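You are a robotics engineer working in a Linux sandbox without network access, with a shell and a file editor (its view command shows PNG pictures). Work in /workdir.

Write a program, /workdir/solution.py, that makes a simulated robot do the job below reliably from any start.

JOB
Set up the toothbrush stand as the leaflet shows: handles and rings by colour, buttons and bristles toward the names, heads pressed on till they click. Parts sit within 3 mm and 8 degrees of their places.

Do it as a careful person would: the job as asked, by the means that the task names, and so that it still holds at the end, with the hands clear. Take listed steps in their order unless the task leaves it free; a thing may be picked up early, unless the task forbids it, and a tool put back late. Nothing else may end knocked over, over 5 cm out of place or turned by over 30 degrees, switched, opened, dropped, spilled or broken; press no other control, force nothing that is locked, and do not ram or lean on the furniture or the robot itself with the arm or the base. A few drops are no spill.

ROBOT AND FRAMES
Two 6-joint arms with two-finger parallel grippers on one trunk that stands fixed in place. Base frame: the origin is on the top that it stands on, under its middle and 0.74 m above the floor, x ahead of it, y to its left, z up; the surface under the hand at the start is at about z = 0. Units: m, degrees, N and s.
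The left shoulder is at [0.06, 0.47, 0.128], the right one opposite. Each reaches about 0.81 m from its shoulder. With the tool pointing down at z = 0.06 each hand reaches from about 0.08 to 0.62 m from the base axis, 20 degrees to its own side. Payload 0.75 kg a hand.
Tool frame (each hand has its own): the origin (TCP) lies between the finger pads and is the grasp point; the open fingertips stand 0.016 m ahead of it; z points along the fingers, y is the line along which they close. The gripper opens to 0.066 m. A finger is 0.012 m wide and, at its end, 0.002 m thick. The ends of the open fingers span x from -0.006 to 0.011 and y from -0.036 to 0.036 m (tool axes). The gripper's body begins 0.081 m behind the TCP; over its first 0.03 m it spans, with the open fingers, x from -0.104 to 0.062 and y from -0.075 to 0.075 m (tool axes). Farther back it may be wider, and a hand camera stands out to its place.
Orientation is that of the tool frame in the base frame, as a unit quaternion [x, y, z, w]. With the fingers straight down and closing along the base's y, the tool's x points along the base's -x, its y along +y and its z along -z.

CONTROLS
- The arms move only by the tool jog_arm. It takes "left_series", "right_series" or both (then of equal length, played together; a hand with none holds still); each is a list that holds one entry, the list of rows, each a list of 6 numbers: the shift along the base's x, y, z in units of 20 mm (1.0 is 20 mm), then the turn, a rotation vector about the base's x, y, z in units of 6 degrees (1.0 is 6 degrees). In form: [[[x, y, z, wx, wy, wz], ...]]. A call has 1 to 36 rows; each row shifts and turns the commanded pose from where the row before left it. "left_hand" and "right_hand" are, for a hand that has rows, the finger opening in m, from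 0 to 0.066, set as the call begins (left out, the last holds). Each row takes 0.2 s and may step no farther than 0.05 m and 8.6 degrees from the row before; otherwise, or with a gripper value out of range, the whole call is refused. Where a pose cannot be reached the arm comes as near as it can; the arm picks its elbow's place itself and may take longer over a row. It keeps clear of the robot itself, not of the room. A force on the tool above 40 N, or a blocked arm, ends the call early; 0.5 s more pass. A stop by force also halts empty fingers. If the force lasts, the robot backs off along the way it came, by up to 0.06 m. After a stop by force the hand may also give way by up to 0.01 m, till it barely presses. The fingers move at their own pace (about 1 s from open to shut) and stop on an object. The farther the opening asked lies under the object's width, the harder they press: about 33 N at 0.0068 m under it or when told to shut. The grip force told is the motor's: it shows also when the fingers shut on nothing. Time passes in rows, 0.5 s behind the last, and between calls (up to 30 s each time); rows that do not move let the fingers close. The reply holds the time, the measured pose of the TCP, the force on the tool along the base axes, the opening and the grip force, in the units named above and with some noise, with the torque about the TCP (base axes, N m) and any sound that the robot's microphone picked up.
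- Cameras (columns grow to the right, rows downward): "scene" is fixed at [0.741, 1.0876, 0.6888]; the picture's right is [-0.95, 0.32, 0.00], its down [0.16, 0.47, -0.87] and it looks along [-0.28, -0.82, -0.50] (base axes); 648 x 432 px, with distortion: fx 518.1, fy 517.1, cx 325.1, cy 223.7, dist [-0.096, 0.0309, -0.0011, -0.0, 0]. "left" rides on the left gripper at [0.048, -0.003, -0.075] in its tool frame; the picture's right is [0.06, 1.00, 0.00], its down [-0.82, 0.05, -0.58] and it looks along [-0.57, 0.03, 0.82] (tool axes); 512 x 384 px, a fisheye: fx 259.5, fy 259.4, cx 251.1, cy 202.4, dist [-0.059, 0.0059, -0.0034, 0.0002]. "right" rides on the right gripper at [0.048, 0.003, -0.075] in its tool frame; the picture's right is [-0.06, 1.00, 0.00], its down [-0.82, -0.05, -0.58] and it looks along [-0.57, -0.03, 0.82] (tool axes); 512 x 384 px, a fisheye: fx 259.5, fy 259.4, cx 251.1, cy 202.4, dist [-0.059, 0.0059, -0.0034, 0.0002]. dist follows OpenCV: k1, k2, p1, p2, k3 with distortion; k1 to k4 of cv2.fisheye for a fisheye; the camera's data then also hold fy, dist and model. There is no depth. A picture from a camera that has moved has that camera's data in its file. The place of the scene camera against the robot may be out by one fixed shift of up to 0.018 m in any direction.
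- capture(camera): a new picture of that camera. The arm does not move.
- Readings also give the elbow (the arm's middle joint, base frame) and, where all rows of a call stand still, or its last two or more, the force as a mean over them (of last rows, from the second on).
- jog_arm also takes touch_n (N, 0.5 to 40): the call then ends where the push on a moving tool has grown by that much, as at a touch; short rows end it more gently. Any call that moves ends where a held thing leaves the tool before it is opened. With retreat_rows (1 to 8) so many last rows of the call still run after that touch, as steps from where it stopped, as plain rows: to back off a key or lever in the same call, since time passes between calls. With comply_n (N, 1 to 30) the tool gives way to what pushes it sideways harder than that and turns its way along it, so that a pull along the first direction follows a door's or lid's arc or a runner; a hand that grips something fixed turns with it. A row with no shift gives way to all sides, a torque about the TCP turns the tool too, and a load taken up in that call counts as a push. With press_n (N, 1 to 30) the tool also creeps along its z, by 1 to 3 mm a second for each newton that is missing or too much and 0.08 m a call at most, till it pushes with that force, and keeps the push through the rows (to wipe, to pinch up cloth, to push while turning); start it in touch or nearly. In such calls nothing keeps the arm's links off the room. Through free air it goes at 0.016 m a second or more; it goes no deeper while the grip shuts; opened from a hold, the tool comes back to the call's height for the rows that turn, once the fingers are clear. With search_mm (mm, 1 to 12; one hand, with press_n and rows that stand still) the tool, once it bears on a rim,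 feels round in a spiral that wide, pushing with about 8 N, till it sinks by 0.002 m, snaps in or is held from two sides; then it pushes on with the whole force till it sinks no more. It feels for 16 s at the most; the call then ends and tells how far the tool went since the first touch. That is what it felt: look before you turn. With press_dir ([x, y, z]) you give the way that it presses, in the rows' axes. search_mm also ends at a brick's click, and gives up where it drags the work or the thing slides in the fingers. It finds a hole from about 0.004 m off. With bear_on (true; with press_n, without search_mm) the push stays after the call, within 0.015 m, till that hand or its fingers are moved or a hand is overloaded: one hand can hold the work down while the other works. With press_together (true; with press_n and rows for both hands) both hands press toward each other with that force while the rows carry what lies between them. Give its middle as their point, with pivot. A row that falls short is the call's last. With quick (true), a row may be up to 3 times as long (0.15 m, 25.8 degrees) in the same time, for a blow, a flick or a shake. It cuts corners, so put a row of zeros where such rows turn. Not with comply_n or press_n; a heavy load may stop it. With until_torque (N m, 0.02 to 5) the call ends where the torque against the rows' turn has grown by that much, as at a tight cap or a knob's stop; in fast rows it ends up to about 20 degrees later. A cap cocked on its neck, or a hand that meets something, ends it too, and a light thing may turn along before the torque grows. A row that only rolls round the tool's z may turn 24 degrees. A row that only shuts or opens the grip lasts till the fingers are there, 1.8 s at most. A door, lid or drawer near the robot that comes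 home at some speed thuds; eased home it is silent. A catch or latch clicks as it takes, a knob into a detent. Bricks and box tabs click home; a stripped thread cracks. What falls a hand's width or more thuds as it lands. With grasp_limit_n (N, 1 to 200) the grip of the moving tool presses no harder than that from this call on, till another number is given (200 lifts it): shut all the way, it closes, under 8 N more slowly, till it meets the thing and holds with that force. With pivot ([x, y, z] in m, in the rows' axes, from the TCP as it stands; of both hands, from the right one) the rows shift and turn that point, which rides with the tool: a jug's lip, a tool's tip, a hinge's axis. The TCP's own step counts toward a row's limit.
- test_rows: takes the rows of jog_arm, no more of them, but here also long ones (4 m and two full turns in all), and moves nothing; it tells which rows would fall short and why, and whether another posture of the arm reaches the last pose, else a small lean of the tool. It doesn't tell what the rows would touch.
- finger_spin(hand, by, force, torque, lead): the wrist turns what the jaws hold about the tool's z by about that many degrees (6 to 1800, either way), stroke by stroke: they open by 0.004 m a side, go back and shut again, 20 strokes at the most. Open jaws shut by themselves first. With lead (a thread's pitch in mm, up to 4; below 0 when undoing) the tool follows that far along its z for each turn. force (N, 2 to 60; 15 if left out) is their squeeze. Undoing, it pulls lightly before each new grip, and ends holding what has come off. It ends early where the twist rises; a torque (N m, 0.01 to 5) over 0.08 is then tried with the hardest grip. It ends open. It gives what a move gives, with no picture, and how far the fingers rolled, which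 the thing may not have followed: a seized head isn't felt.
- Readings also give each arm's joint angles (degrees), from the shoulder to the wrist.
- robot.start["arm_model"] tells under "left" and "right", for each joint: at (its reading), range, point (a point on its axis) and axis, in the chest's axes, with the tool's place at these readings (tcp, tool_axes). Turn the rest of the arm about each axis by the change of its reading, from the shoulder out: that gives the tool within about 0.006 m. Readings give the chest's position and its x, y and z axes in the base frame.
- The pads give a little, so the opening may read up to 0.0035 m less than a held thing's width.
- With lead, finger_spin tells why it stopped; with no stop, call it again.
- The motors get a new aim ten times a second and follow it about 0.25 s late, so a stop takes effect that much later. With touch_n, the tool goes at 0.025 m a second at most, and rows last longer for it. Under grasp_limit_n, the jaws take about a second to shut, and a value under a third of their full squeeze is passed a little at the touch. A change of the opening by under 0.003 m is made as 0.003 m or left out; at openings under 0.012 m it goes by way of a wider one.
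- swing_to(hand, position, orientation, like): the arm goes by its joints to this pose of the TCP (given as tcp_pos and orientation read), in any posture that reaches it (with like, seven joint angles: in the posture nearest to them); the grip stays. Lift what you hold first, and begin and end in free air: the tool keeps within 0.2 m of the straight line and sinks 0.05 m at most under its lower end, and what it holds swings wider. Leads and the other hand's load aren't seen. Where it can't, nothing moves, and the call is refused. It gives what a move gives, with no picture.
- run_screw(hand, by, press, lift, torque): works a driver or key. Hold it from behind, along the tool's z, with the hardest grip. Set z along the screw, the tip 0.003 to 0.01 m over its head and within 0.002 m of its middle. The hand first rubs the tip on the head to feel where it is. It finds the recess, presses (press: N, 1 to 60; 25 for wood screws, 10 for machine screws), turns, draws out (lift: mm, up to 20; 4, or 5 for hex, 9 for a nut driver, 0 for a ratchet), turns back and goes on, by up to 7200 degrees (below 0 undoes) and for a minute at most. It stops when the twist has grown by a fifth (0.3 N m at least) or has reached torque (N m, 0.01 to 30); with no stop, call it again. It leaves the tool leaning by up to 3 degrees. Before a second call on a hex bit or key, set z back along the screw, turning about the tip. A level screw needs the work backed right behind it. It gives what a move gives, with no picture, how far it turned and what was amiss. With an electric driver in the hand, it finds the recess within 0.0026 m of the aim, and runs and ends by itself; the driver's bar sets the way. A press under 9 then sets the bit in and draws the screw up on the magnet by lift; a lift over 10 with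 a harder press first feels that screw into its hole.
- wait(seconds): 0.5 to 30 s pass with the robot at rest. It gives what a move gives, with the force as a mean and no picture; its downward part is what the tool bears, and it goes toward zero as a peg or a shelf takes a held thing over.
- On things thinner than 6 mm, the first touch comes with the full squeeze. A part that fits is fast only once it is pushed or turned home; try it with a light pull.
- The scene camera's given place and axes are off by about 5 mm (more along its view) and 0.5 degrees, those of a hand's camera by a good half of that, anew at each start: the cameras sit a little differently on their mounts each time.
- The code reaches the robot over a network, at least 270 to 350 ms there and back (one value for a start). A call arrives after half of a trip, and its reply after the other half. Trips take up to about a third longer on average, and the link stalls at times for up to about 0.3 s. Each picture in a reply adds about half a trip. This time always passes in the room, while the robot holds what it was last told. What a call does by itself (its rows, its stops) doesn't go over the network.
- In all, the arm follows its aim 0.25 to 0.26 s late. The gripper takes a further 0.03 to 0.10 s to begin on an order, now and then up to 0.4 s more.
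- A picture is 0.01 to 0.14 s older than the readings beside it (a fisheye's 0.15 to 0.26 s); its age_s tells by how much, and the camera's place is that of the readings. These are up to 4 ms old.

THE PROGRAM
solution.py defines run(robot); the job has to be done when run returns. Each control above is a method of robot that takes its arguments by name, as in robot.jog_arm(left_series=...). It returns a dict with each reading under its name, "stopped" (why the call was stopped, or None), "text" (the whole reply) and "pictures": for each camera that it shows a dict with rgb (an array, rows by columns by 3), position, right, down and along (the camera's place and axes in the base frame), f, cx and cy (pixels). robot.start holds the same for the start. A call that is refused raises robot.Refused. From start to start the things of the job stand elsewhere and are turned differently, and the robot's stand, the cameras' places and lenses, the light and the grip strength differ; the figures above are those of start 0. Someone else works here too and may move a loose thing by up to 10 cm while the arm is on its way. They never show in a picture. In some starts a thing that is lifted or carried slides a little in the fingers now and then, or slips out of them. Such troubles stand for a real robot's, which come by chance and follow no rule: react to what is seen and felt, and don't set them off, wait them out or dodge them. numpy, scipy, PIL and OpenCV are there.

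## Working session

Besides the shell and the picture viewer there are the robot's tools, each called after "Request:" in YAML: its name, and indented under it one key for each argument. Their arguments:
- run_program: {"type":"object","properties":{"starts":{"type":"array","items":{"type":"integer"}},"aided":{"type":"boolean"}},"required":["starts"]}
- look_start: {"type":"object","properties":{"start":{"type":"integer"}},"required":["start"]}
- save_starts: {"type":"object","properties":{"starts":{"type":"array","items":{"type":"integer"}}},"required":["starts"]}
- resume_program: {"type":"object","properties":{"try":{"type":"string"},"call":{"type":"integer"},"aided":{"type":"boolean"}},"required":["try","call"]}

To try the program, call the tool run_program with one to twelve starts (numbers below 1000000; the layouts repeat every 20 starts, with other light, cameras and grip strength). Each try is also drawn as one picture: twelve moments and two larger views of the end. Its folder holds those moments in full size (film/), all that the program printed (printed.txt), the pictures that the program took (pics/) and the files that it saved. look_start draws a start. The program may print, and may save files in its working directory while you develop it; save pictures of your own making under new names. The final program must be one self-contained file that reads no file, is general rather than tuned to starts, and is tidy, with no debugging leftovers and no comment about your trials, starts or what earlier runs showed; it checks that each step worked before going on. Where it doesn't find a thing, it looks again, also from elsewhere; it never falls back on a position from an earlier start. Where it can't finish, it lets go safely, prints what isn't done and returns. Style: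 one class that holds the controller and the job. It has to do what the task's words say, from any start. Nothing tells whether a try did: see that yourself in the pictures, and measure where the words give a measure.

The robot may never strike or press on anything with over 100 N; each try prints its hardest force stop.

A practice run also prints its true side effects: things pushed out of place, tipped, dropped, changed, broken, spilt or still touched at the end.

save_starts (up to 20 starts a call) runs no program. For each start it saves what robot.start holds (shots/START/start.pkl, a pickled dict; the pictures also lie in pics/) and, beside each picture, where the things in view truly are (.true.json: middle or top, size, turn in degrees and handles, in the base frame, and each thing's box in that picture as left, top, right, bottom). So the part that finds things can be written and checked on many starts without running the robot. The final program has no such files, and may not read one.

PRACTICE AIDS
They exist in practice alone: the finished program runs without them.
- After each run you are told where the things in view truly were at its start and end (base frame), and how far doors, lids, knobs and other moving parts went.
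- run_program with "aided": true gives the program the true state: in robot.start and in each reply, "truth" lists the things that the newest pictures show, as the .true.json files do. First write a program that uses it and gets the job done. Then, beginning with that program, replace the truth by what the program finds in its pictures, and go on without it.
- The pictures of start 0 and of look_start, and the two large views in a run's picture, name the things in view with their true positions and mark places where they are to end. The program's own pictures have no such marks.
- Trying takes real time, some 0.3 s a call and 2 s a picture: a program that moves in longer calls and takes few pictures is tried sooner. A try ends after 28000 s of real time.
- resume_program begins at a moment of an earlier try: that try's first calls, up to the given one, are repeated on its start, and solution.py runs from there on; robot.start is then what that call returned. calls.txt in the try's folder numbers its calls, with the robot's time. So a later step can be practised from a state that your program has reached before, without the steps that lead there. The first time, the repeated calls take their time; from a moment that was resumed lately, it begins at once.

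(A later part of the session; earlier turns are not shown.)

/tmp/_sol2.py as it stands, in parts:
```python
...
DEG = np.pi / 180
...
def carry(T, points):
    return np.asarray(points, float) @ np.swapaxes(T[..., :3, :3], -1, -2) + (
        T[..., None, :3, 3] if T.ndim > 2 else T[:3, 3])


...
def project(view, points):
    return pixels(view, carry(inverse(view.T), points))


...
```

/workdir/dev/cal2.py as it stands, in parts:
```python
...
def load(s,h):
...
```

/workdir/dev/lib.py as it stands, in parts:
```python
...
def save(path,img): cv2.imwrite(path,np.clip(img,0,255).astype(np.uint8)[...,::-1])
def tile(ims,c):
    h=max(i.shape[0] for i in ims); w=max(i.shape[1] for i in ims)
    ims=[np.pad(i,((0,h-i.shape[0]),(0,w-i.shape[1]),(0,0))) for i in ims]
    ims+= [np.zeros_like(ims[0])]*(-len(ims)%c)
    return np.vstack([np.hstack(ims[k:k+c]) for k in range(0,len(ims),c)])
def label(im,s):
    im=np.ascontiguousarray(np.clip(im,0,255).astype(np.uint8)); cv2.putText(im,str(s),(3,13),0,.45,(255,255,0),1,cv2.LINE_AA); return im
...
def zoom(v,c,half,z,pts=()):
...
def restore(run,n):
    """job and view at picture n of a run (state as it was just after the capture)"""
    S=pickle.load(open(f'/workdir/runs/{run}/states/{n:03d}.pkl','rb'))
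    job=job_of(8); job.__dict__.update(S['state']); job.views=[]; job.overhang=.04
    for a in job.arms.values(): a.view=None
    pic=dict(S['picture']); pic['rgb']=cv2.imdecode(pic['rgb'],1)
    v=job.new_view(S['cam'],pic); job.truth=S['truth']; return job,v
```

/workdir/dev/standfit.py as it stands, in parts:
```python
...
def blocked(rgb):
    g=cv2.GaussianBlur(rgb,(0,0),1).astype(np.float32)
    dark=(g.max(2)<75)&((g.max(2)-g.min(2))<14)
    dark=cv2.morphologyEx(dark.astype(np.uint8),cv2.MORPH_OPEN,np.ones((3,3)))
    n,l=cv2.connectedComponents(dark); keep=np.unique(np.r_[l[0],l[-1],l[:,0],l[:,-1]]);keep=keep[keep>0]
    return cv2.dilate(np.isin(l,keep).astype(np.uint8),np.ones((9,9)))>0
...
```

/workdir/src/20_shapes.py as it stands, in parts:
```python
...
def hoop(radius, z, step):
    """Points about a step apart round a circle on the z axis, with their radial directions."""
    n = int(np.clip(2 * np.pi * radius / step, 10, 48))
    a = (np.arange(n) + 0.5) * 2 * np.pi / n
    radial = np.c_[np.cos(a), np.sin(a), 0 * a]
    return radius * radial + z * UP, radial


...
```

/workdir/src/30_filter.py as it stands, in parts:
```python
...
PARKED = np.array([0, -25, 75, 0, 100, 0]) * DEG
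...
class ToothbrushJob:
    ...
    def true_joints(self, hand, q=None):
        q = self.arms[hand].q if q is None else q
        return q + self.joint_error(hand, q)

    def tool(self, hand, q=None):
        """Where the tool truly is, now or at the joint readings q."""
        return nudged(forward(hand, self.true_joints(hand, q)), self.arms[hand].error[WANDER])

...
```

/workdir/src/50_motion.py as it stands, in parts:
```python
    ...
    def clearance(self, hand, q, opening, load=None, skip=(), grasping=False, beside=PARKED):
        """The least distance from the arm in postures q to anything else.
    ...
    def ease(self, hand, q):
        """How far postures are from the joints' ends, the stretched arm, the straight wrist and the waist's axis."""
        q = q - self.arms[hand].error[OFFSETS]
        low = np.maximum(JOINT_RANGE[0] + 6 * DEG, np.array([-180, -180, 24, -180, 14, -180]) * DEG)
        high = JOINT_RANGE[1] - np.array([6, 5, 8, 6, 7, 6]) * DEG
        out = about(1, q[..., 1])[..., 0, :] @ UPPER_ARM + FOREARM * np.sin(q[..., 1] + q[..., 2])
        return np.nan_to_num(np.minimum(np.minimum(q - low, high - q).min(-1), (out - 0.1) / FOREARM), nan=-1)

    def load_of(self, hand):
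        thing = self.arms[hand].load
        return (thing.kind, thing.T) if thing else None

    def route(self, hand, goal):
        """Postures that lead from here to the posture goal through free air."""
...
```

```bash
cd /workdir && cat dev/lib.py dev/seg.sh dev/tr.sh dev/t_plan.py dev/sub.py; ls runs | tail -12
```

```text
import os,sys,pickle,json,glob,time
import numpy as np
_src=''.join(open(f).read() for f in sorted(glob.glob('/workdir/src/*.py')))+open('/workdir/dev/aid.py').read().replace("open('trace.txt', 'w')","sys.stdout")
_f='/tmp/_sol%d.py'%(hash(_src)%1000*0+os.getpid()%4); open(_f,'w').write(_src)
exec(compile(_src,_f,'exec'))
def start_of(i): return pickle.load(open(f'/workdir/shots/{i}/start.pkl','rb'))
def truth_of(i,cams=('scene','left','right')):
    out=[]
    for c in cams:
        for t in json.load(open(f'/workdir/shots/{i}/pics/000_{c}.true.json'))['things']:
            if not any(t['name']==o['name'] and t['centre']==o['centre'] for o in out): out.append(t)
    return out
def job_of(i):
    class R: start=start_of(i); Refused=Exception
    return ToothbrushJob(R)
def save(path,img): cv2.imwrite(path,np.clip(img,0,255).astype(np.uint8)[...,::-1])
def tile(ims,c):
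    h=max(i.shape[0] for i in ims); w=max(i.shape[1] for i in ims)
    ims=[np.pad(i,((0,h-i.shape[0]),(0,w-i.shape[1]),(0,0))) for i in ims]
    ims+= [np.zeros_like(ims[0])]*(-len(ims)%c)
    return np.vstack([np.hstack(ims[k:k+c]) for k in range(0,len(ims),c)])
def label(im,s):
    im=np.ascontiguousarray(np.clip(im,0,255).astype(np.uint8)); cv2.putText(im,str(s),(3,13),0,.45,(255,255,0),1,cv2.LINE_AA); return im
def shot_view(s):
    v=Record(name=s['cam'],image=s['image'].astype(np.float32),T=s['T'],focal=s['focal'],centre=s['centre'],dist=s['dist'],fisheye=s['fisheye'])
    v.blocked=np.zeros(v.image.shape[:2],np.uint8); return v
def zoom(v,c,half,z,pts=()):
    x0,y0=int(c[0]-half[0]),int(c[1]-half[1])
    M=np.array([[z,0,-x0*z+(z-1)/2],[0,z,-y0*z+(z-1)/2]],float)
    im=cv2.warpAffine(np.clip(v.image,0,255).astype(np.uint8),M,(int(2*half[0]*z),int(2*half[1]*z)),flags=cv2.INTER_CUBIC)
    for uv,col in pts:
        for p in np.reshape(uv,(-1,2)):
            q=M@np.r_[p,1]
            if np.abs(q).max()<5000: cv2.circle(im,(int(q[0]*8),int(q[1]*8)),8,col,-1,cv2.LINE_AA,3)
    return im
def outline_px(v,kind,T,px=2.5):
    eye=carry(inverse(T),v.T[:3,3]); return project(v,carry(T,outline(kind,eye,px*np.linalg.norm(eye)/v.focal[0])[0]))
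def rect(v,T,half,z0,z1,res,grid=.005,facing=None):
    eye=carry(inverse(T),v.T[:3,3]); b=np.arctan2(eye[1],eye[0]) if facing is None else facing; side=np.array([-np.sin(b),np.cos(b),0])
    u=np.arange(-half,half,res); z=np.arange(z1,z0,-res)
    im=sample(v.image,project(v,carry(T,u[None,:,None]*side+z[:,None,None]*UP))); im=np.ascontiguousarray(np.clip(im*255/np.percentile(im,99.5),0,255).astype(np.uint8))
    for k in np.arange(np.ceil(z0/grid),z1/grid):
        r=int(round((z1-k*grid)/res)); im[min(r,len(im)-1),::4]=(255,0,0)
        if k%2==0: cv2.putText(im,'%d'%round(k*grid*1e3),(0,r),0,.4,(255,255,0))
    for k in np.arange(-2,3): 
        c=int(round((half+k*grid)/res))
        if 0<=c<im.shape[1]: im[::4,c]=(255,0,0)
    return im
def shots(run): return pickle.load(open(f'/workdir/runs/{run}/log.pkl','rb'))['shots']
def fake_job(s):
    """a job whose arm stands as in this shot, with exact camera"""
    job=job_of(8); h=s['cam']; a=job.arms[h]; a.q=backward(h,s['tool']); a.opening=s['opening']; a.mount=inverse(s['tool'])@s['T']
    job.arms[HANDS[h=='left']].q=PARKED; job.covariance*=1e-3; T=s['T']
    v=job.new_view(h,dict(rgb=s['image'],position=T[:3,3],right=T[:3,0],down=T[:3,1],along=T[:3,2],f=s['focal'][0],fy=s['focal'][1],cx=s['centre'][0],cy=s['centre'][1],dist=s['dist'],model='fisheye'))
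    return job,v
def kind_name(n): return n.split()[-1]
RECS=sorted(glob.glob('/workdir/runs/01[46]_start*/rec.pkl'))
def merged(lists):
    out=[]
    for L in lists:
        for t in L:
            if kind_of(t) and not any(t['name']==o['name'] and np.linalg.norm(np.subtract(t['centre'],o['centre']))<.01 for o in out): out.append(t)
    return out
def layout_truth(i):
    L=[truth_of(k) for k in (i%20,i%20+40)]
    for f in RECS:
        if int(f.split('start')[1].split('/')[0])%20==i%20: d=pickle.load(open(f,'rb')); L+=[x['truth'] for x in d['rec']]
    return merged(L)
def rec_job(f):
    d=pickle.load(open(f,'rb'))
    class R: start=d['start']; Refused=Exception
    return ToothbrushJob(R),d['rec']
def replay(job,x):
    for h,(q,o) in x['stances'].items(): job.arms[h].q,job.arms[h].opening=q,o
    return job.new_view(x['cam'],x['picture'])
LT=pickle.load(open('/workdir/dev/layouts.pkl','rb'))
def true_things(i):
    j=job_of(8); j.things=[]; from_truth(j,LT[i%20]); return j.things
def err(t,T,i):
    c=carry(T,[0,0,LENGTH.get(t.kind,0)/2]); L=[o for o in true_things(i) if o.name==t.name]
    if not L: return 'tilt %.0f at %s (no truth)'%(tilt_of(T)/DEG,c.round(3))
    o=min(L,key=lambda o:np.linalg.norm((o.T[:3,3]-c)[:2])); y=wrap(yaw_of(T)-yaw_of(o.T))
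    if t.kind in('block','board'): y=wrap(2*y)/2
    return '%.0fmm'%(np.linalg.norm((o.T[:3,3]-c)[:2])*1e3)+(' y%.0f'%(y/DEG) if t.kind not in PROFILES else ' t%.0f'%(tilt_of(T)/DEG)*int(tilt_of(T)>0))
def draw_things(job,v,z=1):
    pts=[]
    for t in job.things:
        if t.lost: continue
        if t.kind=='leaflet': pts.append((project(v,carry(t.T,np.vstack([stroke(a,b,.01)[0] for a,b in zip(LEAFLET,np.roll(LEAFLET,1,0))]))),(255,0,0)))
        else: pts.append((outline_px(v,t.kind,job.where(t),4),(255,0,0) if t.kind in SLABS else (0,255,0)))
    h,w=v.image.shape[:2]; return zoom(v,(w/2,h/2),(w/2,h/2),z,pts)
def restore(run,n):
    """job and view at picture n of a run (state as it was just after the capture)"""
    S=pickle.load(open(f'/workdir/runs/{run}/states/{n:03d}.pkl','rb'))
    job=job_of(8); job.__dict__.update(S['state']); job.views=[]; job.overhang=.04
    for a in job.arms.values(): a.view=None
    pic=dict(S['picture']); pic['rgb']=cv2.imdecode(pic['rgb'],1)
    v=job.new_view(S['cam'],pic); job.truth=S['truth']; return job,v
#!/bin/bash
# seg.sh run pattern before after [width] [nth]
n=$(grep -n -- "$2" /workdir/runs/$1/trace.txt | sed -n ${6:-1}p | cut -d: -f1)
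sed -n $((n-$3)),$((n+$4))p /workdir/runs/$1/trace.txt | grep -v "TEXT [0-9]* ..hardest" | sed -E 's/ (bloc|boar|leaf|[tbpy]hand|[tbpy]ring|head[0-9]|cup):[FT]( |$)/ /g; s/ (bloc|boar|leaf|[tbpy]hand|[tbpy]ring|head[0-9]|cup):[FT]( |$)/ /g; s/ (bloc|boar|leaf|[tbpy]hand|[tbpy]ring|head[0-9]|cup):[FT]( |$)/ /g; s/ stan:F\([^)]*\)[^ ]*/ S/; s/ stan:H\([^)]*\)[^ ]*//; s/\[[0-9]+s\] //; s/^ +//; s/  +/ /g' | cut -c1-${5:-170}
#!/bin/bash
# tr.sh run from-pattern count : compact trace
grep -A$3 -m1 -- "$2" /workdir/runs/$1/trace.txt | sed -E 's/ (bloc|boar|leaf|[tbpy]hand|[tbpy]ring|head[0-9]|cup):[FT]( |$)/ /g; s/ (bloc|boar|leaf|[tbpy]hand|[tbpy]ring|head[0-9]|cup):[FT]( |$)/ /g; s/ (bloc|boar|leaf|[tbpy]hand|[tbpy]ring|head[0-9]|cup):[FT]( |$)/ /g; s/ stan:F\([^)]*\)[^ ]*/ S/; s/\[[0-9]+s\] //; s/ miss \[.*\] \[/ F[/; s/^ +//' | cut -c1-${4:-170}
exec(open('/workdir/dev/lib.py').read())
def true_job(i):
    job=job_of(i); job.ceiling=0; job.table=np.array([[-.1,-.59],[.72,.59]])
    for h in HANDS: job.arms[h].q=PARKED.copy()
    free=list(job.things)
    for o in sorted(true_things(i),key=lambda o:o.kind=='ring'):
        t=next(t for t in free if t.name==o.name); free.remove(t); job.reset(t,o.T,np.zeros(6)); t.facing=t.fits=2
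        if t.kind=='ring':
            r=[x for x in LT[i] if x['name'].startswith(t.hue+' marker')][0]
            if 5<r['tilt']<170: t.T=job.resting('ring',np.array([[*r['centre'][:2],{2:yaw_of(job.board.T),4:yaw_of(job.board.T)+np.pi/2,15:yaw_of(job.board.T),5:yaw_of(job.board.T)+2.2}[i],r['tilt']*DEG,0]]))[0]
    return job
def desc(part,p):
    z=p.G[:3,2]; pitch=np.arccos(-z[2])*(-1 if p.G[2,0]>0 else 1)
    return '%s%s%d%s(%.2f)'%(p.hand[0].upper(),'' if p.final else '>',round(pitch/DEG),'c'*int(p.width==.0086),p.worth)
if __name__=='__main__':
  for i in map(int,sys.argv[1:]):
    job=true_job(i); t0=time.time(); out=[]
    near=min(HANDS,key=lambda h:np.linalg.norm(SHOULDER[h]-job.stand.T[:3,3]))
    order=sorted(range(4),key=lambda k:-np.linalg.norm(job.goal(job.handles[k])[:3,3]-SHOULDER[near]))
    for k,hd in zip(order,job.heads): hd.holder,hd.seat=job.handles[k],HEAD_SEAT*UP
    for part in [job.handles[k] for k in order]+[job.rings[k] for k in order]+job.heads+[job.cup]:
        s=part.kind[0]+':'
        for n in range(4):
            try: p=job.plan(part)
            except Setback: s+='NONE'; break
            s+=desc(part,p); part.T=upright(p.target[:3,3]*[1,1,0],yaw_of(p.target))
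            if p.final: break
        job.reset(part,job.goal(part),np.zeros(6),base=part.holder); out.append(s)
    print(i,'%.0fs'%(time.time()-t0),*out,flush=True)
def sub(f,a,b):
    f=f if f.startswith('/') else '/workdir/'+f
    s=open(f).read(); assert s.count(a)==1,(f,s.count(a),a); open(f,'w').write(s.replace(a,b))
def between(f,a,b,new):
    f='/workdir/'+f; s=open(f).read(); i=s.index(a); j=s.index(b,i+1) if b else len(s); open(f,'w').write(s[:i]+new+s[j:])
014_start36
016_start24
016_start25
016_start31
016_start32
016_start35
017_start28
017_start30
018_start20
018_start22
018_start28
018_start30
```

```bash
cd /workdir && cat > /tmp/t5.py <<'E'
exec(open('/workdir/dev/lib.py').read())
job,v=restore('018_start28',120)
h='left'; q=job.true_joints(h); print((q/DEG).round(), (job.arms['right'].q/DEG).round(), job.arms[h].load and job.arms[h].load.name)
print('room',job.clearance(h,np.array([q,PARKED]),job.arms[h].opening,job.load_of(h),beside=job.arms['right'].q), job.ease(h,q)/DEG, job.ceiling)
print(job.tool(h).round(3))
for k in range(3):
    t=time.time()
    try: p=job.route(h,PARKED); print(len(p),time.time()-t)
    except Setback as e: print(e,time.time()-t)
for t in job.things: print(t.name,t.T[:3,3].round(3),t.lost)
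E
OMP_NUM_THREADS=1 python3 /tmp/t5.py; dev/seg.sh 018_start28 "no free way" 12 6
```

```text
[-88.  46.  58.  35.  22. -36.] [ -1. -22.  71.   2. 102.  -2.] None
room [0.021 0.103] 8.321837339587779 0.08
[[-0.081  0.965  0.249  0.131]
 [ 0.525  0.253 -0.812 -0.24 ]
 [-0.847  0.065 -0.527  0.116]
 [ 0.     0.     0.     1.   ]]
88 0.11619806289672852
88 0.10011672973632812
88 0.09812021255493164
stand [ 0.186 -0.037  0.   ] False
leaflet [ 0.441 -0.147  0.   ] False
board [ 0.147 -0.306 -0.   ] False
block [ 0.266  0.239 -0.   ] False
cup [ 0.309 -0.433 -0.   ] True
teal handle [0.296 0.233 0.006] False
blue handle [0.2   0.032 0.01 ] False
pink handle [ 0.189 -0.023  0.01 ] False
yellow handle [ 0.179 -0.076  0.01 ] False
teal ring [ 0.064 -0.122 -0.   ] False
blue ring [ 0.273 -0.231  0.   ] False
pink ring [ 0.19  -0.023  0.128] False
yellow ring [ 0.179 -0.076  0.128] False
head [0.297 0.232 0.133] False
head [0.029 0.142 0.006] False
head [ 0.237 -0.334  0.012] False
head [ 0.057 -0.333  0.012] False
453 study head1
in_place head1 False [ 203.1 -132.2 92.2 -17.3] 0 e[-1,1,-1]y179t92/91
SETBACK 453 head: no way to handle the head
453 recover
453 study head1
in_place head1 False [ 203.1 -132.2 92.2 -17.3] 0 e[-1,1,-1]y179t92/91
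SETBACK 453 head: no way to handle the head
453 bring head2
453 study head2
in_place head2 False [ 315.4 -127.6 0.3 11.1] 2 e[-3,0,0]y-1
plan head2 right final pitch 10 w 0.011 worth 1.50
453 pick head2 
SETBACK 453 head: no free way for the left arm
453 recover
453 study head2
in_place head2 False [ 315.4 -127.6 0.3 11.1] 2 e[-3,0,0]y-1
plan head2 right final pitch 10 w 0.011 worth 1.62
453 pick head2 
SETBACK 453 head: no free way for the left arm
```

```bash
cd /workdir && grep -c "" runs/018_*/trace.txt; dev/seg.sh 018_start22 "feel_in head0" 3 45 150
```

```text
runs/018_start20/trace.txt:1134
runs/018_start22/trace.txt:834
runs/018_start28/trace.txt:1013
runs/018_start30/trace.txt:1000sed: invalid option -- '3'
Usage: sed [OPTION]... {script-only-if-no-other-script} [input-file]...

  -n, --quiet, --silent
                 suppress automatic printing of pattern space
      --debug
                 annotate program execution
  -e script, --expression=script
                 add the script to the commands to be executed
  -f script-file, --file=script-file
                 add the contents of script-file to the commands to be executed
  --follow-symlinks
                 follow symlinks when processing in place
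  -i[SUFFIX], --in-place[=SUFFIX]
                 edit files in place (makes backup if SUFFIX supplied)
  -l N, --line-length=N
                 specify the desired line-wrap length for the 'l' command
  --posix
                 disable all GNU extensions.
  -E, -r, --regexp-extended
                 use extended regular expressions in the script
                 (for portability use POSIX -E).
  -s, --separate
                 consider files as separate rather than as a single,
                 continuous long stream.
      --sandbox
                 operate in sandbox mode (disable e/r/w commands).
  -u, --unbuffered
                 load minimal amounts of data from the input files and flush
                 the output buffers more often
  -z, --null-data
                 separate lines by NUL characters
      --help     display this help and exit
      --version  output version information and exit

If no -e, --expression, -f, or --file option is given, then the first
non-option argument is taken as the sed script to interpret.  All
remaining arguments are names of input files; if no input files are
specified, then the standard input is read.

GNU sed home page: <https://www.gnu.org/software/sed/>.
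General help using GNU software: <https://www.gnu.org/gethelp/>.
```

```bash
cd /workdir && dev/seg.sh 018_start22 "bring cup" 0 50 170
```

```text
657 bring cup
657 study cup
in_place cup False [267.4 -10.3 0.7 -0. ] 0 e[9,-3,-1]
plan cup left final pitch 15 w 0.052 worth 1.50
657 pick cup 
TEXT 658 ['heard: thud']
SETBACK 660 cup: the left arm did not arrive
660 recover
660 study cup
in_place cup False [267.4 -10.3 0.7 -0. ] 0 e[9,-3,-1]
plan cup left final pitch 15 w 0.052 worth 1.65
660 pick cup 
SETBACK 662 cup: the left arm did not arrive
662 recover
662 study cup
in_place cup False [267.4 -10.3 0.7 -0. ] 0 e[9,-3,-1]
plan cup left final pitch 15 w 0.052 worth 1.80
662 pick cup 
SETBACK 664 cup: the left arm did not arrive
664 recover
664 study cup
in_place cup False [267.4 -10.3 0.7 -0. ] 0 e[9,-3,-1]
plan cup left final pitch 15 w 0.052 worth 1.93
664 pick cup 
TEXT 666 ['left hand out of reach, approached as far as the arm can: row 15 (row 15: joint 6 at its end (1 is at the shoulder); short by 0.001 m and 3.0 degrees)']
SETBACK 666 cup: the left arm did not arrive
666 recover
666 study cup
in_place cup False [267.4 -10.3 0.7 -0. ] 0 e[9,-3,-1]
plan cup left final pitch 15 w 0.052 worth 2.09
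666 pick cup 
TEXT 668 ['left hand out of reach, approached as far as the arm can: row 1 (row 1: joint 6 at its end (1 is at the shoulder); short by 0.01 m and 7.0 degrees)']
SETBACK 668 cup: the left arm did not arrive
668 recover
668 study cup
in_place cup False [267.4 -10.3 0.7 -0. ] 0 e[9,-3,-1]
plan cup left final pitch 15 w 0.052 worth 2.25
668 pick cup 
TEXT 670 ['left hand out of reach, approached as far as the arm can: row 1 (row 1: joint 6 at its end (1 is at the shoulder); short by 0.009 m and 6.0 degrees)']
SETBACK 671 cup: the left arm did not arrive
671 recover
671 study cup
in_place cup False [267.4 -10.3 0.7 -0. ] 0 e[9,-3,-1]
plan cup left final pitch 15 w 0.052 worth 2.38
671 pick cup 
TEXT 674 ['left hand out of reach, approached as far as the arm can: row 15 (row 15: joint 6 at its end (1 is at the shoulder); short by 0.002 m and 3.0 degrees)']
SETBACK 674 cup: the left arm did not arrive
674 recover
674 study cup
in_place cup False [267.4 -10.3 0.7 -0. ] 0 e[9,-3,-1]
plan cup left final pitch 0 w 0.052 worth 2.46
```

```bash
cd /workdir && dev/seg.sh 018_start22 "fit_in head" 12 50 150; grep -n "feel_in cup" runs/018_*/trace.txt
```

```text
505 study head0
#134 l head0:F(0.88,0.55)e[8,2,0]y-0 head0:+6~2.0 head1:-2~2.0 head2:-1~2.0
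#135 l head0:F(0.84,0.49)e[8,2,0]y-2 head0:-3~2.0 head1:-1~2.0
in_place head0 False [ 351.2 -127.4 0.3 14.3] 2 e[8,2,0]y-2
plan head0 left final pitch 10 w 0.011 worth 1.50
510 pick head0 
#136 l S head0:F(0.93,0.36)e[8,2,0]y-1 head0:+1~2.0 head1:+1~2.0
#137 l head0:F(0.95,0.54)e[8,2,0]y-1 head0:+2~2.0 head1:+1~2.0
#138 l head0:F(0.96,0.67)e[8,2,0]y-1 head0:+1~2.0
shut 0.0099 26.1
#139 l S head0*:F(0.67,0.43)e[8,1,-1]y-1 head0*:-1~2.0
plan head0* left final pitch 8 w None worth 1.00
523 fit_in head0* 
#140 l S yhand:H(0.00,0.00)e[3,0,0]y-0 head0*:H(0.00,0.00,0.69,62,-1)e[3,-1,-2]y2t26/27
#141 l S yhand:F(0.45,0.86,0.92,91,6)e[3,0,0]y-0 head0*:F(0.69,0.84,0.84,76,9)e[5,0,-1]y-3t24/23
TEXT 529 ['left hand out of reach, approached as far as the arm can: row 11 (row 11: joint 5 at its end (1 is at the shoulder); short by 0.007 m and 3
SETBACK 529 head: the left arm did not arrive
529 recover
plan head0* left final pitch 8 w None worth 1.03
529 fit_in head0* 
TEXT 530 ['left hand out of reach, approached as far as the arm can: row 1 (row 1: joint 5 at its end (1 is at the shoulder); short by 0.032 m and 3.0
TEXT 531 ['left hand out of reach, approached as far as the arm can: row 1 (row 1: joint 5 at its end (1 is at the shoulder); short by 0.019 m and 4.0
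SETBACK 531 head: the left arm did not arrive
531 recover
plan head0* left final pitch 8 w None worth 1.07
531 fit_in head0* 
TEXT 532 ['left hand out of reach, approached as far as the arm can: row 1 (row 1: joint 5 at its end (1 is at the shoulder); short by 0.027 m and 7.0
SETBACK 532 head: the left arm did not arrive
532 recover
plan head0* left final pitch 8 w None worth 1.25
532 fit_in head0* 
TEXT 533 ['left hand out of reach, approached as far as the arm can: row 1 (row 1: joint 5 at its end (1 is at the shoulder); short by 0.021 m and 6.0
SETBACK 533 head: the left arm did not arrive
533 recover
plan head0* left final pitch 8 w None worth 1.03
533 fit_in head0* 
TEXT 534 ['left hand out of reach, approached as far as the arm can: row 1 (row 1: joint 5 at its end (1 is at the shoulder); short by 0.01 m and 5.0 
TEXT 535 ['left hand out of reach, approached as far as the arm can: row 3 (row 3: joint 5 at its end (1 is at the shoulder); short by 0.027 m and 4.0
SETBACK 535 head: the left arm did not arrive
535 recover
plan head0* left final pitch 8 w None worth 1.10
535 fit_in head0* 
TEXT 536 ['left hand out of reach, approached as far as the arm can: row 1 (row 1: joint 5 at its end (1 is at the shoulder); short by 0.033 m and 3.0
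SETBACK 536 head: the left arm did not arrive
536 recover
plan head0* left final pitch 8 w None worth 1.53
536 fit_in head0* 
TEXT 537 ['left hand out of reach, approached as far as the arm can: row 1 (row 1: joint 5 at its end (1 is at the shoulder); short by 0.007 m and 4.0
SETBACK 537 head: the left arm did not arrive
537 recover
plan head0* left final pitch 8 w None worth 2.01
537 fit_in head0* 
TEXT 538 ['left hand out of reach, approached as far as the arm can: row 1 (row 1: joint 5 at its end (1 is at the shoulder); short by 0.01 m and 5.0 
SETBACK 538 head: the left arm did not arrive
538 recover
plan head0* left final pitch 8 w None worth 1.15
538 fit_in head0* 
TEXT 539 ['left hand out of reach, approached as far as the arm can: row 1 (row 1: joint 5 at its end (1 is at the shoulder); short by 0.008 m and 5.0
SETBACK 539 head: the left arm did not arrive
539 recover
plan head0* left final pitch 8 w None worth 1.43
539 fit_in head0* 
TEXT 540 ['left hand out of reach, approached as far as the arm can: row 1 (row 1: joint 5 at its end (1 is at the shoulder); short by 0.009 m and 6.0
runs/018_start30/trace.txt:839:1050 [2305s] feel_in cup* 
runs/018_start30/trace.txt:936:1209 [2554s] feel_in cup* 
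```

```bash
cd /workdir && dev/seg.sh 018_start30 "feel_in head" 8 40 140 | sed -E 's/ miss \[[^]]*\]//'; echo; dev/seg.sh 018_start30 "feel_in cup" 14 22 150 | sed -E 's/ miss \[[^]]*\]//'
```

```text
#127 l head0:H(0.00,0.00)e[-2,1,0]y-1
shut 0.0099 33.0
#128 l head0*:F(0.27,0.85,0.62,78,5)e[-1,1,1]y-0
plan head0* left final pitch 58 w None worth 1.00
419 fit_in head0* 
#129 l thand:F(0.36,1.00,1.00,77,2)e[0,0,-1]y-1 head0*:F(0.65,0.71,0.88,107,4)e[-1,1,-1]y1t19/20
#130 l S thand:F(0.30,0.99,0.81,51,9)e[0,0,-1]y-1 head0*:F(0.55,0.99,0.97,118,3)e[-1,0,-1]y-13t80/80
#131 l thand:H(0.00,0.00)e[0,0,-1]y-1 head0*:F(0.68,0.66,0.92,112,5)e[-1,0,-1]y0
427 feel_in head0* 
#132 l thand:H(0.00,0.00)e[0,0,-1]y-1 head0*:F(0.74,0.56,0.92,112,2)e[0,0,-1]y0
432 touch F0 aside [ 0.3 -1. ] above 13.3 lean 0.9 yaw 0.8 [3.2, -13.5, 3.1] 0.0099
432 push_down head0* 
433 touch F0 aside [ 1.8 -2.1] above 13.0 lean 0.3 yaw 0.8 [1.9, -9.4, 5.5] 0.0099
434 touch F0 aside [ 1.4 -3.5] above 30.3 lean 0.7 yaw 1.0 [-3.4, 16.0, -5.4] 0.0099
439 touch F0 aside [0.7 0.1] above 13.3 lean 1.1 yaw 1.2 [4.2, -12.1, 4.1] 0.0099
439 push_down head0* 
440 touch F0 aside [ 3.4 -0.9] above 12.6 lean 0.5 yaw 1.2 [3.0, -12.6, 6.7] 0.0099
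441 touch F0 aside [ 3.3 -0.1] above 22.7 lean 0.7 yaw 1.1 [-1.8, 9.7, -4.8] 0.0099
445 touch F0 aside [-0.2 -0.4] above 13.5 lean 0.3 yaw -0.2 [2.5, -10.6, 2.1] 0.0099
445 push_down head0* 
446 touch F0 aside [ 1.6 -2.3] above 12.6 lean 1.2 yaw -0.3 [2.0, -10.6, 4.7] 0.0099
447 touch F0 aside [ 1.3 -2.5] above 25.9 lean 1.3 yaw -0.3 [-2.2, 9.5, -5.4] 0.0099
449 touch F0 aside [-1.8 0.5] above 14.2 lean 0.5 yaw 0.0 [3.4, -9.3, 1.6] 0.0099
449 push_down head0* 
450 touch F0 aside [-0.1 -0.4] above 13.0 lean 0.5 yaw -0.3 [2.4, -9.6, 2.8] 0.0099
451 touch F0 aside [-0.7 0.5] above 12.6 lean 0.9 yaw 0.1 [2.9, -10.0, 3.8] 0.0099
452 touch F0 aside [-1.3 0.8] above 25.7 lean 1.0 yaw 0.1 [-1.3, 5.1, -3.5] 0.0099
#133 l thand:H(0.00,0.00)e[-1,0,-11]y0 head0*:F(0.73,0.60,0.93,113,6)e[0,1,-1]y1
455 touch F0 aside [0.2 1.9] above 13.9 lean 0.2 yaw -0.2 [3.0, -9.2, 1.5] 0.0099
455 push_down head0* 
456 touch F0 aside [1.5 0.7] above 12.8 lean 0.9 yaw -0.3 [1.9, -10.6, 4.1] 0.0099
457 touch F0 aside [0.3 0.5] above 24.9 lean 0.7 yaw -0.5 [-1.7, 8.3, -5.5] 0.0099
462 touch F0 aside [-1.1 -3.3] above 15.7 lean 0.6 yaw -1.6 [1.1, -5.7, 0.7] 0.0099
462 push_down head0* 
463 touch F0 aside [-1. -4.1] above 13.1 lean 0.9 yaw -1.1 [-1.3, 3.9, 1.7] 0.0099
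464 touch F0 aside [-0. -5.6] above 13.3 lean 1.3 yaw -1.5 [2.8, -12.8, 4.8] 0.0099
465 touch F0 aside [-0.5 -7.1] above 23.7 lean 1.5 yaw -1.8 [-2.8, 6.2, -4.9] 0.0099
468 touch F0 aside [-1.2 1.2] above 18.7 lean 0.1 yaw -0.5 [2.2, -6.7, 1.3] 0.0099
469 touch F0 aside [-2.3 0.2] above 24.2 lean 0.3 yaw -0.7 [-1.7, 4.0, -3.3] 0.0099
473 touch F0 aside [ 3.4 -3. ] above 16.2 lean 1.3 yaw -0.6 [0.7, -1.4, 2.5] 0.0099
473 push_down head0* 
474 touch F0 aside [ 4.6 -4.9] above 13.8 lean 1.5 yaw -0.7 [-3.5, 12.6, -1.0] 0.0099
475 touch F0 aside [ 6. -4.] above 13.1 lean 2.0 yaw -0.2 [1.7, -2.3, 2.9] 0.0099
476 touch F0 aside [ 6.8 -4.2] above 21.8 lean 2.3 yaw -0.4 [-1.6, 7.7, -4.9] 0.0099
#134 l thand:H(0.00,0.00)e[-2,0,-11]y0 head0*:F(0.68,0.67,0.89,108,5)e[0,0,-1]y1
479 touch F0 aside [3.1 1.4] above 13.5 lean 0.4 yaw 0.9 [1.3, -4.4, 0.7] 0.0099
479 push_down head0* 
480 touch F0 aside [ 4.2 -0.2] above 13.3 lean 1.2 yaw 0.4 [2.6, -13.0, 4.0] 0.0099
481 touch F0 aside [ 3.8 -1.2] above 20.4 lean 1.3 yaw 0.1 [-2.1, 5.4, -5.2] 0.0099

1032 bring cup
1032 study cup
in_place cup False [371.8 -10.8 0.1 0. ] 0 e[-1,3,0]
plan cup left final pitch 15 w 0.052 worth 1.49
1032 pick cup 
#202 l cup:F(1.00,0.92,0.65,107,8)e[-1,3,0]
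#203 l cup:T(1.00,0.97,0.68,119,-1)e[-1,3,0]
#204 l cup:T(0.94,0.98,0.51,90,-1)e[-1,3,0]
shut 0.0516 9.6
#205 l cup*:F(0.82,0.98,0.67,91,3)e[-2,1,0]
plan cup* left final pitch 17 w None worth 1.00
1045 fit_in cup* 
#206 l S cup*:T(0.87,1.00,0.55,74,-1)e[1,0,0]t10/9 
#207 l S cup*:F(0.82,1.00,0.67,90,1)e[1,0,0]t1/2 
1050 feel_in cup* 
#208 l S cup*:F(0.82,1.00,0.70,94,0)e[1,0,0] 
1054 touch F0 aside [-0.1 0.3] above 17.0 lean 1.0 yaw -0.0 [-0.4, 0.6, 1.5] 0.0516
1054 push_down cup* 
1055 touch F0 aside [-0.3 -0.5] above 14.7 lean 0.8 yaw 0.0 [-2.8, 2.5, 2.4] 0.0516
1056 touch F0 aside [ 1.9 -2. ] above 13.8 lean 0.5 yaw -0.0 [1.4, -1.7, 5.5] 0.0516
1057 touch F0 aside [-0.1 -1.7] above 24.7 lean 0.9 yaw -0.0 [6.9, -7.3, -0.7] 0.0516
1059 touch F0 aside [-0.8 -0.2] above 18.4 lean 0.8 yaw -0.0 [-1.3, 1.7, 2.3] 0.0516
1060 touch F0 aside [-1.7 -0.2] above 24.4 lean 1.2 yaw -0.0 [6.5, -6.8, -2.0] 0.0516
1065 touch F0 aside [ 0.2 -0.7] above 18.8 lean 1.7 yaw 0.0 [-0.5, -0.1, 1.0] 0.0516
1066 touch F0 aside [-1.6 0.3] above 23.4 lean 1.9 yaw 0.0 [5.0, -4.3, -1.3] 0.0516
1071 touch F0 aside [ 2.3 -0.7] above 17.7 lean 0.9 yaw -0.0 [0.7, 0.0, 2.7] 0.0516
1071 push_down cup* 
1072 touch F0 aside [ 3.2 -1.8] above 14.7 lean 1.0 yaw -0.0 [-0.9, -0.8, 1.3] 0.0516
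1073 touch F0 aside [ 3.7 -2.4] above 14.4 lean 1.2 yaw -0.0 [-2.4, 2.8, 4.5] 0.0516
1074 touch F0 aside [ 4.3 -3.3] above 26.4 lean 2.1 yaw -0.0 [6.0, -5.6, -1.0] 0.0516
#209 l S cup*:F(0.82,1.00,0.64,87,27)e[1,-2,-1]t1/2 
1079 touch F0 aside [1.3 1.3] above 19.3 lean 1.2 yaw -0.0 [2.1, -1.5, 2.2] 0.0516
1080 touch F0 aside [0.1 1.6] above 24.8 lean 1.0 yaw -0.0 [3.5, -4.7, -3.0] 0.0516
1085 touch F0 aside [-0.7 0.7] above 18.5 lean 0.9 yaw 0.0 [-2.5, 1.7, 0.8] 0.0516
1086 touch F0 aside [-1.3 0.4] above 24.3 lean 0.7 yaw 0.0 [4.2, -3.8, -2.9] 0.0516
1090 touch F0 aside [-0.5 -2.1] above 18.1 lean 0.5 yaw -0.0 [-1.5, 2.1, 1.3] 0.0516
1091 touch F0 aside [-2.2 -1.1] above 22.6 lean 0.5 yaw -0.0 [3.2, -1.5, -4.2] 0.0516
```

```bash
cd /workdir && for r in 018_start20 018_start22 018_start28 018_start30; do echo == $r; awk '/feel_in/{name=$4; n=0; s=""; on=1; next} on&&/touch F/{for(i=1;i<=NF;i++) if($i=="above") s=s" "$(i+1)} on&&/(let_go|SETBACK|press_on)/{print name, substr(s,1,200), $3; on=0}' runs/$r/trace.txt; done
```

```text
== 018_start20
yhand*  12.0 4.4 0.6 0.0 let_go
phand*  12.2 9.0 0.8 0.5 let_go
bhand*  19.4 23.7 16.2 10.3 4.8 -0.3 let_go
thand*  16.6 10.8 5.6 1.2 0.2 let_go
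yring*  8.2 11.6 5.1 -0.5 let_go
pring*  0.3 -0.0 let_go
bring*  1.1 0.3 let_go
tring*  3.7 -0.4 let_go
head0*  16.4 13.8 13.0 21.2 13.1 12.5 20.1 17.4 12.8 12.6 19.7 14.5 13.0 12.9 21.4 17.1 13.2 12.8 21.8 16.7 13.2 13.1 21.3 20.6 19.3 16.2 13.6 13.7 21.6 19.3 25.5 22.1 24.5 19.4 26.5 19.4 20.9 19.2 21.5 19.6 head:
head0*  19.5 26.8 14.2 13.3 26.0 16.9 14.9 12.8 12.7 18.0 16.4 12.8 12.8 19.8 13.6 12.7 26.2 15.7 13.2 13.0 21.0 14.1 12.7 12.6 22.7 17.9 19.4 18.9 28.3 16.7 13.3 12.9 26.4 16.2 15.8 26.0 19.6 30.9 19.3 22.9 head:
head0*  15.2 13.1 12.7 16.6 16.0 13.1 12.8 22.3 17.0 12.8 12.9 22.4 12.9 13.0 23.5 13.7 13.1 23.6 18.1 20.0 15.4 13.5 13.5 19.5 16.7 14.3 13.9 20.5 19.4 26.0 19.7 24.3 19.2 23.6 19.6 26.5 20.1 24.1 19.2 24.0 head:
head0*  17.6 21.8 17.8 18.3 17.3 15.6 13.3 13.0 19.8 18.6 23.9 17.2 17.9 24.8 19.8 21.9 19.6 24.5 16.7 13.7 13.3 19.7 16.1 13.5 13.2 19.0 13.6 13.7 20.0 20.0 19.6 20.2 20.4 20.0 26.1 16.9 14.5 13.8 16.8 20.2 head:
head1*  15.3 12.3 11.5 23.7 11.8 11.4 21.1 16.0 11.4 11.4 18.2 13.6 11.4 11.4 23.8 13.1 12.1 20.8 17.9 26.3 13.0 12.4 19.0 16.7 12.3 12.2 20.4 14.6 12.3 12.2 22.0 16.4 12.6 12.5 21.7 13.6 12.3 12.3 21.1 13.0 head:
== 018_start22
yhand*  14.6 8.5 2.8 0.5 0.4 let_go
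phand*  14.8 8.3 1.1 0.4 let_go
bhand*  13.9 8.7 2.9 -0.2 let_go
thand*  15.9 8.8 1.5 -0.2 let_go
yring*  1.6 -1.2 let_go
pring*  3.9 1.8 0.2 let_go
bring*  3.8 -0.6 let_go
tring*  16.9 17.1 16.7 16.6 17.4 17.6 16.8 16.6 17.6 17.6 16.9 17.2 16.6 16.6 17.5 17.3 18.0 18.3 16.6 16.9 16.5 16.5 16.7 16.8 17.7 17.9 teal
tring*  2.4 -0.2 let_go
== 018_start28
bhand*  16.7 9.8 2.8 -0.0 let_go
phand*  14.3 8.2 1.8 0.2 let_go
yhand*  14.8 7.3 4.0 0.2 let_go
pring*  3.9 -0.6 let_go
yring*  5.1 -1.9 let_go
head0*  16.4 11.9 11.0 21.5 11.9 10.9 21.9 13.3 8.9 7.8 press_on
== 018_start30
thand*  17.6 10.6 5.3 0.1 let_go
bhand*  18.7 22.0 13.0 6.5 0.4 3.9 let_go
phand*  18.2 20.1 16.2 10.6 6.1 1.6 0.3 0.3 let_go
yhand*  16.1 8.2 0.7 1.0 let_go
tring*  1.7 0.8 let_go
bring*  2.2 -0.0 let_go
pring*  3.1 0.2 let_go
yring*  1.8 -1.4 let_go
head0*  13.3 13.0 30.3 13.3 12.6 22.7 13.5 12.6 25.9 14.2 13.0 12.6 25.7 13.9 12.8 24.9 15.7 13.1 13.3 23.7 18.7 24.2 16.2 13.8 13.1 21.8 13.5 13.3 20.4 14.0 13.1 23.8 13.4 13.6 18.0 16.0 13.9 13.5 27.3 13.6 head:
head0*  14.8 16.0 29.0 17.4 18.5 29.1 14.5 13.5 24.3 14.8 13.6 26.5 14.2 13.0 12.9 21.8 17.2 16.0 22.1 13.2 12.9 22.7 15.9 14.3 13.3 21.3 14.1 13.3 17.1 14.3 13.3 23.0 15.5 13.8 14.0 26.4 14.1 13.4 20.7 15.8 head:
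head1*  13.3 11.1 10.4 23.0 13.2 11.4 10.5 23.8 13.1 10.5 10.4 26.3 16.0 10.5 10.6 24.3 9.9 10.0 22.0 10.3 9.7 press_on
head2*  12.6 9.2 6.9 3.9 3.9 press_on
head3*  13.4 12.8 21.5 16.6 12.9 11.8 23.6 12.8 11.7 24.5 15.0 12.0 11.7 25.5 15.4 11.8 11.6 21.9 15.9 14.0 11.8 11.5 27.9 15.5 12.4 12.1 21.0 18.0 19.1 15.0 11.4 11.3 19.9 16.7 11.3 11.0 25.3 16.0 13.6 11.1 press_on
cup*  17.0 14.7 13.8 24.7 18.4 24.4 18.8 23.4 17.7 14.7 14.4 26.4 19.3 24.8 18.5 24.3 18.1 22.6 18.3 23.4 19.5 24.7 17.5 16.7 22.9 17.9 17.4 25.5 18.0 24.4 17.6 16.7 26.7 16.8 15.6 22.2 16.5 15.5 23.0 16.9 cup:
cup*  cup:
```

```bash
cd /workdir && cat > /tmp/t6.py <<'E'
exec(open('/workdir/dev/lib.py').read())
ims=[]
best=[]
for n in range(8,60):
    try: job,v=restore('018_start30',n)
    except Exception as e: continue
    if v.name=='scene' or job.stand.lost: continue
    c=carry(job.stand.T,[0.112,0,0.03]); d=np.linalg.norm(c-v.T[:3,3]); uv=project(v,c)
    if 60<uv[0]<450 and 50<uv[1]<330 and not v.blocked[int(uv[1]),int(uv[0])]: best.append((d,n))
print(sorted(best)[:8])
for d,n in sorted(best)[:4]:
    job,v=restore('018_start30',n)
    pts=[]
    for z,col in ((0.03,(255,0,0)),(0.024,(0,255,0)),(0.010,(0,0,255))):
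        pts.append((project(v,carry(job.stand.T,hoop(0.0244,z,0.008)[0]+[0.112,0,0])),col))
    ims.append(label(zoom(v,project(v,carry(job.stand.T,[0.1,0,0.03])),(70,55),4,pts),n))
save('/tmp/a.png',tile(ims,2))
E
OMP_NUM_THREADS=1 python3 /tmp/t6.py
```

```text
[(np.float64(0.10634009349676964), 12), (np.float64(0.13222176754520268), 13), (np.float64(0.22114291515500512), 15), (np.float64(0.22280143777550282), 14), (np.float64(0.2740284348761744), 16), (np.float64(0.3026071956746851), 26), (np.float64(0.30837510856086076), 17), (np.float64(0.5062071672658788), 19)]
```

View /tmp/a.png

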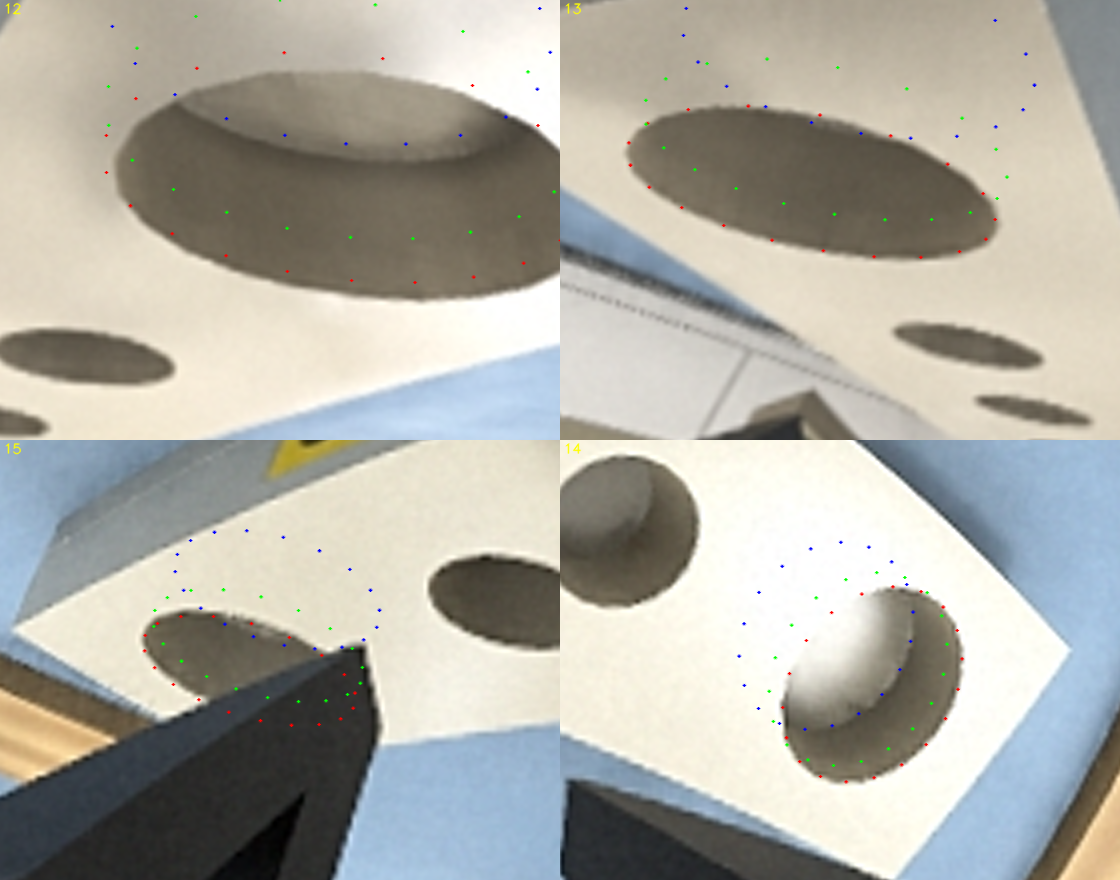

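```bash
cd /workdir && cat runs/018_*/trace.txt | grep -oE "[a-z]+[0-9]?\*:[FTHG]\([^)]*\)" | sed -E 's/^[tbpy](hand|ring)/\1/; s/head[0-9]/head/' | awk -F'[:(,)]' '{k=$1" "$2; n[k]++; a[k]+=$3; b[k]+=$4; if($5!=""){m[k]++; s[k]+=$5; c[k]+=$6; o[k]+=$7}} END{for(k in n) printf "%s n=%d shown %.2f alike %.2f fits %d support %.2f count %.0f odds %.1f\n",k,n[k],a[k]/n[k],b[k]/n[k],m[k],m[k]?s[k]/m[k]:0,m[k]?c[k]/m[k]:0,m[k]?o[k]/m[k]:0}' | sort; dev/seg.sh 018_start22 "feel_in tring" 22 8 150 | sed -E 's/ miss \[[^]]*\]//'
```

```text
cup* F n=7 shown 0.81 alike 1.00 fits 7 support 0.67 count 90 odds 8.6
cup* T n=7 shown 0.80 alike 1.00 fits 7 support 0.54 count 71 odds -1.0
hand* F n=62 shown 0.72 alike 0.79 fits 62 support 0.90 count 143 odds 1.1
hand* T n=1 shown 0.80 alike 0.99 fits 1 support 0.52 count 86 odds -1.0
head* F n=120 shown 0.67 alike 0.75 fits 115 support 0.83 count 100 odds 4.1
head* G n=14 shown 0.79 alike 0.29 fits 14 support 0.27 count 51 odds -1.0
head* H n=20 shown 0.14 alike 0.03 fits 16 support 0.35 count 40 odds -1.0
head* T n=7 shown 0.40 alike 0.71 fits 7 support 0.32 count 49 odds -1.0
ring* F n=75 shown 0.41 alike 0.74 fits 75 support 0.80 count 60 odds 1.4
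ring* H n=9 shown 0.00 alike 0.00 fits 5 support 0.72 count 39 odds -1.0
327 bring tring
327 study tring
#104 l tring:F(1.00,1.00,0.88,80,6)e[8,0,0]t90/90 
#105 l tring:F(0.57,1.00,0.73,49,19)e[8,0,0]t90/90 
find tring True 2 score 0.92 [0.127 0.244 0. ] e[7,3,-4]t0/90
#106 l tring:T(0.50,0.95,0.46,21,-1)e[7,3,-4]t0/90 
#107 l tring:T(0.92,1.00,0.41,19,-1)e[7,3,-4]t0/90 
#108 r tring:T(0.83,1.00,0.49,17,-1)e[7,3,-4]t0/90 
find tring True 5 score 0.94 [0.128 0.245 0.009] e[8,0,1]t90/90
in_place tring False [ 417.6 -119.8 90.9 -0. ] 0 e[8,0,0]t91/90
plan tring left final pitch 60 w 0.018 worth 0.33
342 pick tring 
#109 l tring:F(1.00,1.00,0.87,40,2)e[8,0,0]t91/90 head2:-1~2.0
#110 l tring:F(1.00,1.00,0.86,67,9)e[7,0,0]t91/90 
#111 l tring:F(1.00,1.00,0.69,68,9)e[7,0,0]t91/90 
shut 0.0158 25.6
#112 l tring*:F(0.00,0.00,0.83,53,5)e[8,0,0]t92/90 
plan tring* left final pitch 60 w None worth 0.63
356 fit_in tring* 
#113 l thand:F(0.41,1.00,0.84,58,2)e[0,-1,0]y1 tring*:H(0.00,0.00)e[0,-2,0]t2/1 thand:-1~5.8
#114 l thand:F(0.39,0.96,0.77,49,2)e[0,-1,0]y1 tring*:H(0.00,0.00)e[1,0,0]t23/20
#115 l thand:H(0.00,0.00)e[0,-1,0]y1 tring*:F(0.00,0.00,0.89,33,2)e[0,-1,0]t1/3
363 feel_in tring* 
#116 l thand:H(0.00,0.00)e[0,-1,0]y1 tring*:H(0.00,0.00,0.69,27,-1)e[0,0,0]t0/3
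370 touch F0 aside [ 1. -1.6] above 16.9 lean 0.6 yaw 0.0 [0.1, 2.3, 11.3] 0.0158
371 touch F0 aside [ 1.3 -2. ] above 17.1 lean 1.1 yaw 0.0 [-2.1, 4.5, 7.4] 0.0158
376 touch F0 aside [ 0.2 -1.4] above 16.7 lean 1.0 yaw 0.0 [-1.8, 7.1, 12.0] 0.0158
377 touch F0 aside [-0.4 -1.3] above 16.6 lean 1.0 yaw 0.0 [-2.9, 8.0, 9.5] 0.0158
382 touch F0 aside [ 0.1 -0.6] above 17.4 lean 0.9 yaw 0.0 [-0.1, 0.6, 16.0] 0.0158
383 touch F0 aside [ 0.3 -1.2] above 17.6 lean 1.2 yaw 0.0 [-0.3, -0.5, 12.3] 0.0158
388 touch F0 aside [-0.8 -0.5] above 16.8 lean 0.5 yaw 0.0 [-1.3, 7.4, 15.7] 0.0158
```

```bash
cd /workdir && cat > /tmp/t5.py <<'E'
s=open('/workdir/dev/lib.py').read()
s=s.replace("''.join(open(f).read() for f in sorted(glob.glob('/workdir/src/*.py')))","open('/workdir/solution.py').read().split('# ================= development only')[0]")
exec(s)
import glob
L=pickle.load(open('/workdir/runs/018_start28/log.pkl','rb'))
for k in range(448,454): print(k,L[k][0],L[k][2].get('left_joint angles'),L[k][2].get('right_joint angles'),L[k][2].get('stopped'))
for n in (119,120,121,122):
    try: job,v=restore('018_start28',n)
    except Exception as e: print(n,e); continue
    job.ceiling=0
    h='left'; q=job.true_joints(h); print(n,(q/DEG).round(), (job.arms['right'].q/DEG).round())
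    print('room',job.clearance(h,np.array([q,PARKED]),job.arms[h].opening,job.load_of(h),beside=job.arms['right'].q))
    try: p=job.route(h,PARKED); print(len(p))
    except Setback as e: print(e)
E
OMP_NUM_THREADS=1 python3 /tmp/t5.py; ls runs/018_start28/states | tail -1; grep -n "no free way" runs/018_start28/trace.txt | head -2; grep -n "^   #" runs/018_start28/trace.txt | tail -3 | cut -c1-60
```

```text
448 jog_arm [81.9, 12.1, 0.1, 112.7, 19.0, 65.8, 54.0] [-1.1, -21.9, 0.0, 72.0, 1.2, 99.5, 0.3] None
449 capture None None None
450 jog_arm [119.3, 24.0, 0.1, 101.6, -42.0, 81.2, 124.8] [-1.1, -21.9, 0.0, 72.0, 1.2, 99.5, 0.3] None
451 jog_arm [119.3, 24.0, 0.1, 101.6, -42.0, 81.2, 124.8] [-1.1, -21.9, 0.0, 72.0, 1.2, 99.5, 0.3] None
452 capture None None None
453 jog_arm [82.4, -24.6, 0.1, 79.7, -2.8, 80.6, 36.1] [-1.1, -21.9, 0.0, 72.0, 1.2, 99.5, 0.3] None
119 [  1. -24.  73.  -2. 100.  -0.] [ -64.  -21.  133.   22.   96. -155.]
room [0.1386 0.138 ]
2
120 [-88.  46.  58.  35.  22. -36.] [ -1. -22.  71.   2. 102.  -2.]
room [0.0447 0.138 ]
88
121 [-88.  46.  58.  35.  22. -36.] [ -1. -22.  71.   2. 102.  -2.]
room [0.0447 0.138 ]
88
122 [  0. -24.  73.   2. 101.  -3.] [ -9.  31.  73.  -6. 114. 145.]
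room [0.1331 0.138 ]
2
125.pkl
771:SETBACK 453 head: no free way for the left arm
777:SETBACK 453 head: no free way for the left arm
708:   #114 l head1:F(1.00,0.96,0.90,148,3)e[-1,1,-1]y179t94
711:   #115 l leaf:T bloc:F head1:F(1.00,1.00,0.89,118,29)e[
848:   #116 r stan:F(0.28,1.00,1.00,75,6)e[-2,0,0]y-1 leaf:T
```

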